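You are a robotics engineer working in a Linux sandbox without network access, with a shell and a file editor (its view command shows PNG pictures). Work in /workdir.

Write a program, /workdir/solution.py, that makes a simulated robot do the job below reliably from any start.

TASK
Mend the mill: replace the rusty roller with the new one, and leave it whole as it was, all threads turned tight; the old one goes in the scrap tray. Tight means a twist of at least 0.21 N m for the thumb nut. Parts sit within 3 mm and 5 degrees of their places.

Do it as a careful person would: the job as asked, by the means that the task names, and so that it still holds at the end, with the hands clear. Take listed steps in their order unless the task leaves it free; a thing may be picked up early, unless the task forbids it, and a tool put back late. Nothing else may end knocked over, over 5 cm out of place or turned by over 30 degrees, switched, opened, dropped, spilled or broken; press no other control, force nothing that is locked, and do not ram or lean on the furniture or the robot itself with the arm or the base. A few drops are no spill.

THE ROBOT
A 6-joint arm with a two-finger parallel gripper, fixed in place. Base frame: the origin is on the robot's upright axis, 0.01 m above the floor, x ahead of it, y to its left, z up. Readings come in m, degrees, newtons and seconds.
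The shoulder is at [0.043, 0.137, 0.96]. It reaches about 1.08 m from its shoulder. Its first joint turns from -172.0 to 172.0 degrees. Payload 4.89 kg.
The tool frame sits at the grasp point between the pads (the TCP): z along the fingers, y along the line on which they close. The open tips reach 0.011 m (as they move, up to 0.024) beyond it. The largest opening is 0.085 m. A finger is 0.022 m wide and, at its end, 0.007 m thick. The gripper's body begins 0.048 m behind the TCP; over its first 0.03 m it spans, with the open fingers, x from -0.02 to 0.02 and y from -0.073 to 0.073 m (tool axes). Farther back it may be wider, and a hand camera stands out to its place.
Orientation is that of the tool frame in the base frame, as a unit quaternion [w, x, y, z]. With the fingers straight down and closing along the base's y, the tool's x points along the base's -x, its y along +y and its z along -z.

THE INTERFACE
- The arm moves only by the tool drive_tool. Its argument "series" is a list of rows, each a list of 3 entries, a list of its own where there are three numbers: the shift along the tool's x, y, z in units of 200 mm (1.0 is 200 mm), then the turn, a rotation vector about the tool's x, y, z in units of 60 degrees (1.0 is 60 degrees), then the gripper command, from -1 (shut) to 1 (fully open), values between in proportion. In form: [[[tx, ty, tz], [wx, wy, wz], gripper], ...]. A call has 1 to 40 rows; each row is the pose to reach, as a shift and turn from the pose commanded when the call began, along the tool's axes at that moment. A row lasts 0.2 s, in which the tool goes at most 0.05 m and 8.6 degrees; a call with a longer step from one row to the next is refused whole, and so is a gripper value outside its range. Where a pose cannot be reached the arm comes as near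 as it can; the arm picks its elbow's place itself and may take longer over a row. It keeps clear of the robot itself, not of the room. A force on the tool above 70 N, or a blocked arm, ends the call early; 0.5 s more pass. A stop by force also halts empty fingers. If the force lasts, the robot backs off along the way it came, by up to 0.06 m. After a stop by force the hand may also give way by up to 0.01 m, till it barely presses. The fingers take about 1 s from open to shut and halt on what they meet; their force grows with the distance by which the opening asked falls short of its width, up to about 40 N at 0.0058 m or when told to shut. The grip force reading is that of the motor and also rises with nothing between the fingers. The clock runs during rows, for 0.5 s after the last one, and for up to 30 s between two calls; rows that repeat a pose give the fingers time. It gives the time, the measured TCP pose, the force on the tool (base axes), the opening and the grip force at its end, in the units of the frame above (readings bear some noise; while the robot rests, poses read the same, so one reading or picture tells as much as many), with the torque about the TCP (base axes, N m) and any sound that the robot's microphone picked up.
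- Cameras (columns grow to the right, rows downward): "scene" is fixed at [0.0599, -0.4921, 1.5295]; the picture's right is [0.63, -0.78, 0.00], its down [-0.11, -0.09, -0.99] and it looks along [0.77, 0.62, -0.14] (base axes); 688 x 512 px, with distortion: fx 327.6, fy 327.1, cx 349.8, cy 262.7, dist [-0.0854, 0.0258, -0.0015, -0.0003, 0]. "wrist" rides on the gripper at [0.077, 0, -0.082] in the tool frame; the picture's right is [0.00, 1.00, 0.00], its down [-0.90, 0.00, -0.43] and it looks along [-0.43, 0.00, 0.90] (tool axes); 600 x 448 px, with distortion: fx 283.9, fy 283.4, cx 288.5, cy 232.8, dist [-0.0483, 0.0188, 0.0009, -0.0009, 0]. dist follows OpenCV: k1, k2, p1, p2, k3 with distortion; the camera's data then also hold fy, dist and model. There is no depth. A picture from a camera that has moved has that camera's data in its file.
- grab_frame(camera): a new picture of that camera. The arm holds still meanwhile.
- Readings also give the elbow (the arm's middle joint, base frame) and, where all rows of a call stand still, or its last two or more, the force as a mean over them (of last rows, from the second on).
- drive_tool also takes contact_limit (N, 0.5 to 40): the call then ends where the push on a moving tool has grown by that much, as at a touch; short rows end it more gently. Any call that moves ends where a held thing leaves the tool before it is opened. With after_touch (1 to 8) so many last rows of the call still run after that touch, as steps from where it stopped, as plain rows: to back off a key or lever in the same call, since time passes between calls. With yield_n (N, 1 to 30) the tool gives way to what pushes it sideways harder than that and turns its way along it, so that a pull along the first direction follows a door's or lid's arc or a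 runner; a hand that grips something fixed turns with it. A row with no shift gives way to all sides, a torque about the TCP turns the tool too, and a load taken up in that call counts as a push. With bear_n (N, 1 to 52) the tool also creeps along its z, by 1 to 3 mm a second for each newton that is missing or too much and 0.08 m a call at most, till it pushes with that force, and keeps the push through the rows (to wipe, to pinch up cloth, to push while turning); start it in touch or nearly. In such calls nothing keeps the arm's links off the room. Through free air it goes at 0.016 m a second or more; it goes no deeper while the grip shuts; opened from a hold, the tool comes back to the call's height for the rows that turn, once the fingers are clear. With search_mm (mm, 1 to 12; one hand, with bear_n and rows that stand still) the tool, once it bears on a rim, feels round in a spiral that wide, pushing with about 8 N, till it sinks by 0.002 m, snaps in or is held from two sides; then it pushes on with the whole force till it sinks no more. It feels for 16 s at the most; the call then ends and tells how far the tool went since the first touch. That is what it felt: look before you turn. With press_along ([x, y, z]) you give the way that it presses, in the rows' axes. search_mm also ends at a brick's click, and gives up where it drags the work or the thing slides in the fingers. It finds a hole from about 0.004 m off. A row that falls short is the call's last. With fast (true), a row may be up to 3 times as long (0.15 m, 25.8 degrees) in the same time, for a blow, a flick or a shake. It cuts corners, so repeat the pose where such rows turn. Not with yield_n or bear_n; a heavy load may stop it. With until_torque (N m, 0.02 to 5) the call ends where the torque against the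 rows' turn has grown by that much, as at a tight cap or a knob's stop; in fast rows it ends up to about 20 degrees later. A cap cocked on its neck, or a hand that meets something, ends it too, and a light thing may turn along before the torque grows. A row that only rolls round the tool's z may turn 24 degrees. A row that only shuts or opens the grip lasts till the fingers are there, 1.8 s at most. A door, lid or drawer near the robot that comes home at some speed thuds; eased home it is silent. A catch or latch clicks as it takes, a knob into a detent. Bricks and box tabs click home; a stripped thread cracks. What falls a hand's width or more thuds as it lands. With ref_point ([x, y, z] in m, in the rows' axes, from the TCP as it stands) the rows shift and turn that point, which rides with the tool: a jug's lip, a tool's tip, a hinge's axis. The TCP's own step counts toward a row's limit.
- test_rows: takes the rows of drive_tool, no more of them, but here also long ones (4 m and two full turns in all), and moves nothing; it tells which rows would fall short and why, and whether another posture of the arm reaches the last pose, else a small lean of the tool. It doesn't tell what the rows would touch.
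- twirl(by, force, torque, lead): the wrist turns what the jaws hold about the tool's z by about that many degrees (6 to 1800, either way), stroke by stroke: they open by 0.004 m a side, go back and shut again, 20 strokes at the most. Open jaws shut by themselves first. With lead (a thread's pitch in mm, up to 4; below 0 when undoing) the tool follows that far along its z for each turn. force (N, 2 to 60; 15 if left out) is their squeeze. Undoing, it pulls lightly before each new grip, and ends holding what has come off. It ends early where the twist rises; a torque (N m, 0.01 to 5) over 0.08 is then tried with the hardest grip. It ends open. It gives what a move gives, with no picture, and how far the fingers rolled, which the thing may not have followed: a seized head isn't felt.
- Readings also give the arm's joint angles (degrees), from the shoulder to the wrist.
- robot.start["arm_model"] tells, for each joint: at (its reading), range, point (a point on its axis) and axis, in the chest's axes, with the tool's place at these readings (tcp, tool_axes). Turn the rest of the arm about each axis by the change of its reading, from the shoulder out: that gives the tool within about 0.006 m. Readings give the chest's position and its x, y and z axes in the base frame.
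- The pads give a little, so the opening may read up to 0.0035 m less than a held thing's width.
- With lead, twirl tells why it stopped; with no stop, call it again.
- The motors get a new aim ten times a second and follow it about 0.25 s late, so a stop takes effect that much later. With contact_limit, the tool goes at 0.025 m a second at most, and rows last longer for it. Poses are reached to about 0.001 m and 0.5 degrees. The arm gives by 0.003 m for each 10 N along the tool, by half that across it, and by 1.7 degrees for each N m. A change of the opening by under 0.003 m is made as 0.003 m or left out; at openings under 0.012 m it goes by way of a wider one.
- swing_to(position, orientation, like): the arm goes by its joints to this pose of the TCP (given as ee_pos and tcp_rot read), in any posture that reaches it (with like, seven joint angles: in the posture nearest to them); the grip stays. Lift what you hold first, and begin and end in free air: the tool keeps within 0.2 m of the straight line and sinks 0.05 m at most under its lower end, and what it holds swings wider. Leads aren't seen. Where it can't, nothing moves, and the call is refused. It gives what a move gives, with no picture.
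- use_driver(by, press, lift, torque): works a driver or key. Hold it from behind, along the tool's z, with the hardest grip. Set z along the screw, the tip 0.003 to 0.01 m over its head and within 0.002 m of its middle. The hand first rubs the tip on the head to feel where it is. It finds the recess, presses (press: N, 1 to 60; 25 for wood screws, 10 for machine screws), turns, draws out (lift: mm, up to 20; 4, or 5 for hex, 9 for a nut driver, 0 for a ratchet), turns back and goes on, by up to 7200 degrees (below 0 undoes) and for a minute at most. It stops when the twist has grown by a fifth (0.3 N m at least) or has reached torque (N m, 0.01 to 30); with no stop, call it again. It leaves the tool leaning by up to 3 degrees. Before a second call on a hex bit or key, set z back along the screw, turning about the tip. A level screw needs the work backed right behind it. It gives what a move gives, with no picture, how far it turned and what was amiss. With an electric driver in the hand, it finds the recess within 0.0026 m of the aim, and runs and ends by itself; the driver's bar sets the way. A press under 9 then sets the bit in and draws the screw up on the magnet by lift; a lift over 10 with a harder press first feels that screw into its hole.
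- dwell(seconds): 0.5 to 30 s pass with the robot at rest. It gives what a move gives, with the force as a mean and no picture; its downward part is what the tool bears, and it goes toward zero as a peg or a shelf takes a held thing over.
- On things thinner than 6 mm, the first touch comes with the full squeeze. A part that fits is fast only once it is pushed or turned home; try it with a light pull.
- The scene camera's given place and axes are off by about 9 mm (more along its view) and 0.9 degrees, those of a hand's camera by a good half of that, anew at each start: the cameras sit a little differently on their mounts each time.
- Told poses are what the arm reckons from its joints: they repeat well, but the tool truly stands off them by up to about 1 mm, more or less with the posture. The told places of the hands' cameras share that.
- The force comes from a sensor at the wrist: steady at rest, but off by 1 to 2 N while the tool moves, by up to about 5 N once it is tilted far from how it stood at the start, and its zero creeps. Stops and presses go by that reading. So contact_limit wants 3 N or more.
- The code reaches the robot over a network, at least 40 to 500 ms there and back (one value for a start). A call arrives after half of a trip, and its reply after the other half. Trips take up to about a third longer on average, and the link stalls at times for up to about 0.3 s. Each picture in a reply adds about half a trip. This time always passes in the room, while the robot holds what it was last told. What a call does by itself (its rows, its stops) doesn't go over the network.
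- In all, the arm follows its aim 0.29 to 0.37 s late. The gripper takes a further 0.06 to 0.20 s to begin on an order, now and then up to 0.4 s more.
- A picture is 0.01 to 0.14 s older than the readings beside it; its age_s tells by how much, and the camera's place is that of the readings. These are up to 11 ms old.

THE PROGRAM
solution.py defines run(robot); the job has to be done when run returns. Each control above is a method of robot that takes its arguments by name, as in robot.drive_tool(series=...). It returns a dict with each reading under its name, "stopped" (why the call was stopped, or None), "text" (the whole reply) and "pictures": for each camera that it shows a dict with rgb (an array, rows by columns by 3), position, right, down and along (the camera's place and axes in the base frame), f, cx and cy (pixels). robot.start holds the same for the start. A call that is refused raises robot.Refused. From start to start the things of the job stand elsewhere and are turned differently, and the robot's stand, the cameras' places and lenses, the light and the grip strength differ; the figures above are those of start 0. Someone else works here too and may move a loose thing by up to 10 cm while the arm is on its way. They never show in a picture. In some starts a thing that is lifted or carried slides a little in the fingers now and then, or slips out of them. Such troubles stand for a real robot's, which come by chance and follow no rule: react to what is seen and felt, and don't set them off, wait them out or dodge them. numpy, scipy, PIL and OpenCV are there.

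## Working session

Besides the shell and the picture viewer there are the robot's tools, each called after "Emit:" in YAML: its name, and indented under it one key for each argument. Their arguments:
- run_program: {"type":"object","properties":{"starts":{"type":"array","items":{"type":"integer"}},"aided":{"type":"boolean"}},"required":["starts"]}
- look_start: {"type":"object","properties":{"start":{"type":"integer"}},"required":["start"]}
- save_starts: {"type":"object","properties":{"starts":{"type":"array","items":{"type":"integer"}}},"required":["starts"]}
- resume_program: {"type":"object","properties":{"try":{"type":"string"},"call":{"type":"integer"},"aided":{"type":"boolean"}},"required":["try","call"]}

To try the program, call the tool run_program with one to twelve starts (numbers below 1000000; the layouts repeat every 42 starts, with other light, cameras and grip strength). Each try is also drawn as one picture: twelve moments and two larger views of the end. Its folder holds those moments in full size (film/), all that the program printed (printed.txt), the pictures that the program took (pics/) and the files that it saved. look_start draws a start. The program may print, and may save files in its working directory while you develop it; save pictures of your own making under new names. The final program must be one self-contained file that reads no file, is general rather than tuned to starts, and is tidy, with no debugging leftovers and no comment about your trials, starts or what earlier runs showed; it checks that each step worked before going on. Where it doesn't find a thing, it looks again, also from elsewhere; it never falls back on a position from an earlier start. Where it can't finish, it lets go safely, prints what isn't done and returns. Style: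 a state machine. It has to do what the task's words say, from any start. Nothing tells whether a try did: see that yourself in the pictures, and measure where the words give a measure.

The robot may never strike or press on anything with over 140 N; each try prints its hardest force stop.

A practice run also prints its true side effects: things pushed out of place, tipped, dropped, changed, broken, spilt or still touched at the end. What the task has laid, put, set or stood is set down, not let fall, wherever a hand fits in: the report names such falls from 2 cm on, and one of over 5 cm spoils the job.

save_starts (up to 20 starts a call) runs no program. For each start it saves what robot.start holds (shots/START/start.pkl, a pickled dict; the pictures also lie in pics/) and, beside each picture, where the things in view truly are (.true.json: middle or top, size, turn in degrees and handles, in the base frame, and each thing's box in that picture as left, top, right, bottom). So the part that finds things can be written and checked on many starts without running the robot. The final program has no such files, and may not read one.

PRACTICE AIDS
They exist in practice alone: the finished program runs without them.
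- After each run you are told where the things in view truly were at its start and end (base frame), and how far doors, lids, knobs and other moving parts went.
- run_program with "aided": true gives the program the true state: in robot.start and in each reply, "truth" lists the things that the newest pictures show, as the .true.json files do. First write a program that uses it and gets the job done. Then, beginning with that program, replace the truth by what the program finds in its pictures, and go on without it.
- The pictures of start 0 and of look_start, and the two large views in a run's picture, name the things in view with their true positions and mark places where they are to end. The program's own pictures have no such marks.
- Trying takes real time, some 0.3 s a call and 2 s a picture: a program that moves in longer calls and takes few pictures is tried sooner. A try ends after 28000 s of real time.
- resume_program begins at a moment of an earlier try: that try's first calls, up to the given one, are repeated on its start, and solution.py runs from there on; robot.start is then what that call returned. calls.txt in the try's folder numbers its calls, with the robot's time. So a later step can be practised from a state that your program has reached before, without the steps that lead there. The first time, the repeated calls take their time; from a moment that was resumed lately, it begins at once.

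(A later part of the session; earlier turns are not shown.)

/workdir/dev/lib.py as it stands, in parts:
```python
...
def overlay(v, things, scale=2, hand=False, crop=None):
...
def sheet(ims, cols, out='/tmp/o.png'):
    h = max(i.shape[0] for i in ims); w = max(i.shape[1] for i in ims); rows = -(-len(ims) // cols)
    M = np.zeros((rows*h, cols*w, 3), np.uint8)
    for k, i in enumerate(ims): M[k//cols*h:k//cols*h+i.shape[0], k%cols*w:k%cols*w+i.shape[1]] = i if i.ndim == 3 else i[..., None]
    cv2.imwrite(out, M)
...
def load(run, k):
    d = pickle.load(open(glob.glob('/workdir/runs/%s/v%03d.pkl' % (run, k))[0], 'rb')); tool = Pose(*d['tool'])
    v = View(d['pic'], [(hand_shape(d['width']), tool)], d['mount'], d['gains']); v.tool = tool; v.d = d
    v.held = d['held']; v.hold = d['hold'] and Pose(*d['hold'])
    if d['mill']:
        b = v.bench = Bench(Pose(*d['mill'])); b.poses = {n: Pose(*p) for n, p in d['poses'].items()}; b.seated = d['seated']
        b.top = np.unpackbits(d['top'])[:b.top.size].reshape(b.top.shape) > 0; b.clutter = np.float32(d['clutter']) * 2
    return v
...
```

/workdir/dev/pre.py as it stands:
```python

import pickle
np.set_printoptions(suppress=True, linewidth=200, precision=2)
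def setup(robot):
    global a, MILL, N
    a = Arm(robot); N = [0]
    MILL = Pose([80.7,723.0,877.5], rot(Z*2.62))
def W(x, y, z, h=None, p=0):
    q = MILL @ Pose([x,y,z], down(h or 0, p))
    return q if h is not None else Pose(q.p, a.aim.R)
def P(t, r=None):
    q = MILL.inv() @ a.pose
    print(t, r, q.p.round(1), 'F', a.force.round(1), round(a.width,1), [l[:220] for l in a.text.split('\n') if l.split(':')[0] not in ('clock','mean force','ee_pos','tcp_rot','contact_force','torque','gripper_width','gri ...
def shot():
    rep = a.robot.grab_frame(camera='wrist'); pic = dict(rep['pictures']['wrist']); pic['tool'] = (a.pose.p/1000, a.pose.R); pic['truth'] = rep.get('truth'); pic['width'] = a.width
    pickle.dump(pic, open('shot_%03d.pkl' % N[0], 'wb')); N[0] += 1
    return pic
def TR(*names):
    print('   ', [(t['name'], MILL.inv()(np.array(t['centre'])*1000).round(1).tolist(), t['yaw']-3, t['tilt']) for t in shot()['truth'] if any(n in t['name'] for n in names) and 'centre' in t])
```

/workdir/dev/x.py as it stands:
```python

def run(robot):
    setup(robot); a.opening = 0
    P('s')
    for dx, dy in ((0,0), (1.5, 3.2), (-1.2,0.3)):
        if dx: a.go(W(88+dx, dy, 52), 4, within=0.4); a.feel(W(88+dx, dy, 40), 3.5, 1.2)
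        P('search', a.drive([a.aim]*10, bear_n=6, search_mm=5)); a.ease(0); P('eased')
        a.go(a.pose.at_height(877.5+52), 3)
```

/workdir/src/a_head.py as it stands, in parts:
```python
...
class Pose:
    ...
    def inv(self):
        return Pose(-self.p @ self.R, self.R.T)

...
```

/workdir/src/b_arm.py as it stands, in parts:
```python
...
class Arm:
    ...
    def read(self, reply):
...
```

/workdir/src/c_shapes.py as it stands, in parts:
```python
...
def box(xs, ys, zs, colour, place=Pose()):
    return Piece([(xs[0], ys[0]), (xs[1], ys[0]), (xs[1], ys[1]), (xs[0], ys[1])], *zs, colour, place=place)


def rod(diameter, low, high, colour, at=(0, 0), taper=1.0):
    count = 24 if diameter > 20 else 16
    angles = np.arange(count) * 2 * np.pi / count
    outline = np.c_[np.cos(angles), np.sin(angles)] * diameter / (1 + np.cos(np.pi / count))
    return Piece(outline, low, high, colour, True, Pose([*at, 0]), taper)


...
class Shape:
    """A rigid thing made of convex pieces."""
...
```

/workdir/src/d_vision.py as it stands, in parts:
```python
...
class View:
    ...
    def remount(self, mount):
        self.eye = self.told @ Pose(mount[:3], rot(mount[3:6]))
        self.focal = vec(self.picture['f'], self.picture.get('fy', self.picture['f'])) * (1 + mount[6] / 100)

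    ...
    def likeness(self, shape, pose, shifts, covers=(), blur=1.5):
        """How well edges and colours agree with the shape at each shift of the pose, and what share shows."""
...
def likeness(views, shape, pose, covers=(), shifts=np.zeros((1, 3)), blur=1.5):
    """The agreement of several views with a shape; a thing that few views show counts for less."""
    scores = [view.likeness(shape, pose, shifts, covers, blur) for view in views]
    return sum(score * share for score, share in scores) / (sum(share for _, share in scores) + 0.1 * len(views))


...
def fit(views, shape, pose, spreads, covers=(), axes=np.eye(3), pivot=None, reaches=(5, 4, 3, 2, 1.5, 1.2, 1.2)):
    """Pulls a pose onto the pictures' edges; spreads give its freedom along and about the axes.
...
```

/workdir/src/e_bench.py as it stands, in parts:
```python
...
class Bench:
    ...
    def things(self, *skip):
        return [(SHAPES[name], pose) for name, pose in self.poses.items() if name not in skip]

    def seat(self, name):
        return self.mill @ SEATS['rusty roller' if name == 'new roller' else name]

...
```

View /tmp/o.png

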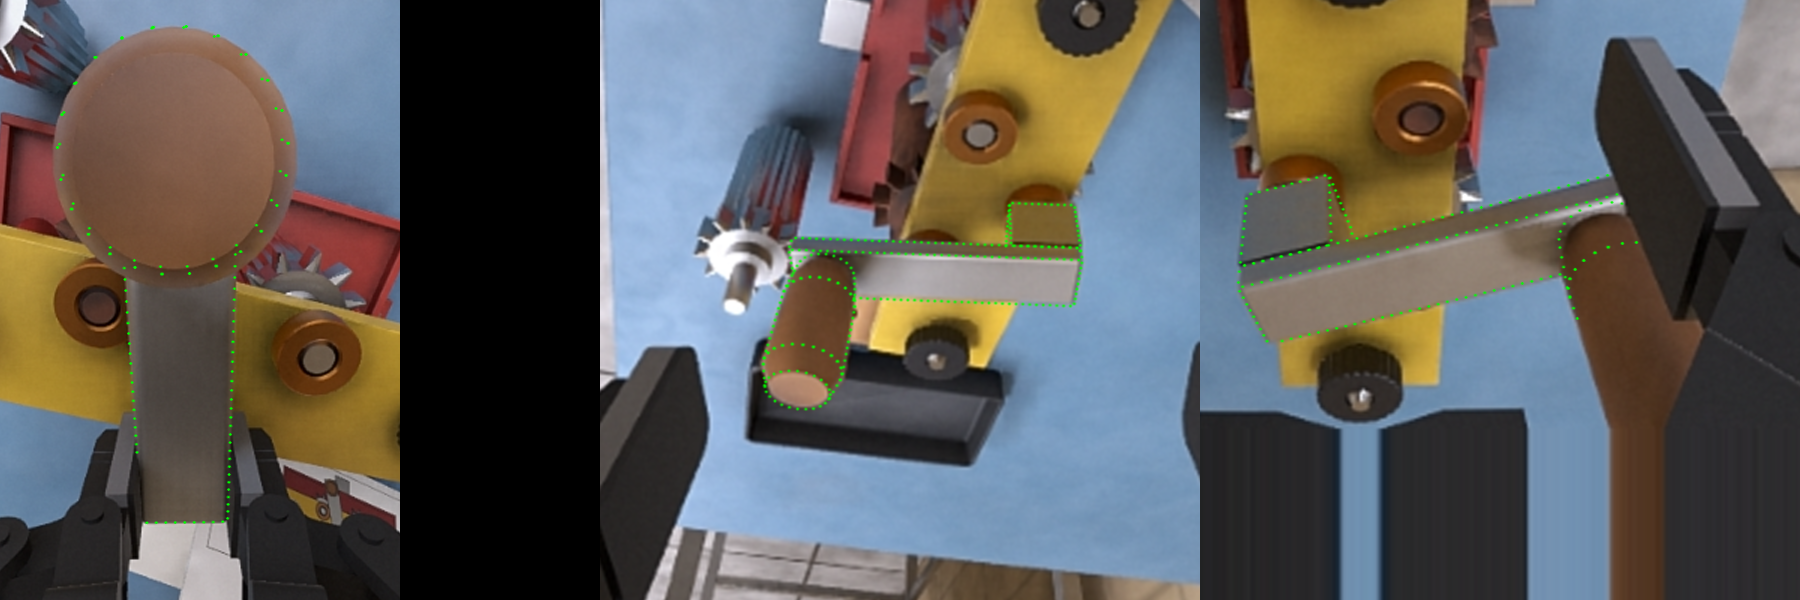

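Emit:
resume_program:
  try: "019_start1"
  call: 433

```text
start 1: the program crashed; ended at 1274 s after 0 calls; force stops 0; side effects: mill nut is still touched; picture: runs/020_start1/film.png
truly, at the start (base frame, m): drive roller middle [0.08, 0.74, 0.836], turned 18.0 degrees; roller middle [0.047, 0.704, 0.825], turned 3.0 degrees; roller middle [0.183, 0.634, 0.81], turned -136.0 degrees; bridge plate middle [0.08, 0.723, 0.877], turned 3.0 degrees; bronze bush middle [0.047, 0.704, 0.882], turned 3.0 degrees; bronze bush middle [0.115, 0.708, 0.882], turned 3.0 degrees; mill crank middle [0.092, 0.701, 0.931], turned -72.0 degrees; thumb nut middle [-0.008, 0.719, 0.89], turned 3.0 degrees; thumb nut middle [0.168, 0.727, 0.89], turned 3.0 degrees; rusty roller middle [0.115, 0.708, 0.825], turned 3.0 degrees; scrap tray top [0.422, 0.75, 0.746], turned 5.0 degrees
truly, at the end (base frame, m): drive roller middle [0.08, 0.74, 0.836], turned 18.0 degrees; roller middle [0.047, 0.704, 0.825], turned 3.0 degrees; roller middle [0.116, 0.708, 0.825], turned -27.0 degrees; bridge plate middle [0.08, 0.723, 0.877], turned 3.0 degrees; bronze bush middle [0.08, 0.74, 0.882], turned 3.0 degrees; bronze bush middle [0.047, 0.704, 0.882], turned 3.0 degrees; bronze bush middle [0.115, 0.708, 0.882], turned 3.0 degrees; mill crank middle [-0.138, 0.686, 0.772], turned -73.0 degrees; thumb nut middle [-0.008, 0.719, 0.89], turned 112.0 degrees; thumb nut middle [0.167, 0.725, 0.906], turned 146.0 degrees; rusty roller middle [0.429, 0.673, 0.784], turned -142.0 degrees; scrap tray top [0.421, 0.745, 0.746], turned 6.0 degrees; scrap tray middle [0.421, 0.745, 0.757], turned 6.0 degrees; leaflet middle [-0.159, 0.953, 0.875], turned -12.0 degrees
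Traceback (most recent call last):
  File "solution.py", line 730, in run
    P('s')
    ~^^^^^
  File "solution.py", line 720, in P
    print(t, r, q.p.round(1), 'F', a.force.round(1), a.torque, round(a.width,1), [l[:120] for l in a.text.split('\n') if l.split(':')[0] not in ('clock','mean force','ee_pos','tcp_rot','contact_force','torque','gripper_width','gripper_force','joint angles','elbow','chest position','chest axes',"joints allow a turn about the tool's z of")])
                                                     ^^^^^^^^
AttributeError: 'Arm' object has no attribute 'torque'
```

```bash
cd /workdir && sed -i 's/ a.torque,//; s/l\[:120\]/l[:220]/' dev/pre.py && cat src/[a-d]_*.py dev/pre.py dev/x.py > solution.py && python -m py_compile solution.py
```

```text
(no output)
```

Emit:
resume_program:
  try: "019_start1"
  call: 433

```text
start 1: the program ran to its end; ended at 1310 s after 17 calls; force stops 0; side effects: mill nut is still touched; picture: runs/021_start1/film.png
truly, at the start (base frame, m): drive roller middle [0.08, 0.74, 0.836], turned 18.0 degrees; roller middle [0.047, 0.704, 0.825], turned 3.0 degrees; roller middle [0.183, 0.634, 0.81], turned -136.0 degrees; bridge plate middle [0.08, 0.723, 0.877], turned 3.0 degrees; bronze bush middle [0.047, 0.704, 0.882], turned 3.0 degrees; bronze bush middle [0.115, 0.708, 0.882], turned 3.0 degrees; mill crank middle [0.092, 0.701, 0.931], turned -72.0 degrees; thumb nut middle [-0.008, 0.719, 0.89], turned 3.0 degrees; thumb nut middle [0.168, 0.727, 0.89], turned 3.0 degrees; rusty roller middle [0.115, 0.708, 0.825], turned 3.0 degrees; scrap tray top [0.422, 0.75, 0.746], turned 5.0 degrees
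truly, at the end (base frame, m): drive roller middle [0.08, 0.74, 0.836], turned 18.0 degrees; roller middle [0.047, 0.704, 0.825], turned 3.0 degrees; roller middle [0.116, 0.708, 0.825], turned -27.0 degrees; bridge plate middle [0.08, 0.723, 0.877], turned 3.0 degrees; bronze bush middle [0.08, 0.74, 0.882], turned 3.0 degrees; bronze bush middle [0.047, 0.704, 0.882], turned 3.0 degrees; bronze bush middle [0.115, 0.708, 0.882], turned 3.0 degrees; mill crank middle [-0.138, 0.686, 0.772], turned -73.0 degrees; thumb nut middle [-0.008, 0.719, 0.89], turned 112.0 degrees; thumb nut middle [0.168, 0.727, 0.909], turned 146.0 degrees; rusty roller middle [0.429, 0.673, 0.784], turned -142.0 degrees; scrap tray top [0.421, 0.745, 0.746], turned 6.0 degrees; scrap tray middle [0.421, 0.745, 0.757], turned 6.0 degrees; leaflet middle [-0.159, 0.953, 0.875], turned -12.0 degrees
s None [86.2 -2.4 48.1] F [-0.3 -0.2  1.1] 29.1 ["stopped in row 4: the force on the tool changed by as much as was asked; the commanded pose now lies on the row's line, as far along as the tool got"]
search False [87.7 -0.  39.7] F [ 1.  -0.   4.6] 29.1 ['the tool went since the first touch: [0.0013, 0.0024, -0.0082]', 'stopped in row 10: it sank and bears again, or is held from two sides; the commanded pose is now the measured one']
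eased None [87.7 -0.  39.7] F [ 0.1 -0.4  0.8] 29.1 []
search False [87.6  0.3 40.1] F [-0.  -1.1  4.4] 29.1 ['the tool went since the first touch: [-0.0016, -0.0035, -0.0085]', 'stopped in row 10: it sank and bears again, or is held from two sides; the commanded pose is now the measured one']
eased None [87.6  0.2 40.1] F [ 0.2 -1.2 -0.8] 29.1 []
search False [87.4 -0.1 40.2] F [-0.2 -1.6  5.8] 29.1 ['the tool went since the first touch: [-0.0001, -0.0001, 0.0]', 'stopped in row 10: it sank and bears again, or is held from two sides; the commanded pose is now the measured one']
eased None [87.4 -0.1 40.2] F [0.  0.3 0.3] 29.1 []
```

```bash
cd /workdir && cat > /tmp/t.py <<'EOF'
exec(open('/workdir/dev/lib.py').read())
def crank(p):
    hx, d, top, sh, td, d0 = p
    return Shape([box((-12, 12), (-12, 12), (0, 23), 'steel'), box((-12, 89.5), (-12, 12), (23, 29), 'steel'),
               rod(d0, 29, sh, 'brown', (hx, 0), d/d0), rod(d, sh, top, 'brown', (hx, 0), td/d)])
vs = [load('019_start1', k) for k in (5,6,7,8,9,11,12,16)]; b = vs[-1].bench
for v in vs: v.remount(vs[-1].d['mount'])
p = np.array([77,26,77,68,19,20.]); pose = b.seat('crank'); cov = b.things('crank')
def score(p, blur):
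    s = crank(p); return np.mean([v.likeness(s, pose, np.zeros((1,3)), cov, blur*(2.5 if v is vs[-1] else 1))[0][0]*(4 if v is vs[-1] else 1) for v in vs])
for step in (1,1,0.5,0.3,0.2):
    pose, ok = fit(vs, crank(p), pose, [2,2,2,3,3,3], cov); cur = score(p,1.0)
    for i in range(len(p)):
        for sg in (1,-1):
            for _ in range(3):
                q = p.copy(); q[i] += sg*step; s = score(q,1.0)
                if s <= cur: break
                p, cur = q, s
q = b.mill.inv() @ pose; print(p, round(cur,3), q.p, q.yaw, q.tilt)
ims=[overlay(vs[-1], [(crank(p), pose)], 1)[:400,170:430]] + [overlay(vs[k], [(crank(p), pose)], 4, crop=(pose([77,0,55]), 50)) for k in (1,3)]
sheet(ims,3)
EOF
python /tmp/t.py
```

```text
[77.  27.  78.  68.  18.7 20.8] 0.964 [-0.2  17.26 17.1 ] -75.25628871027885 3.025368961087739
```

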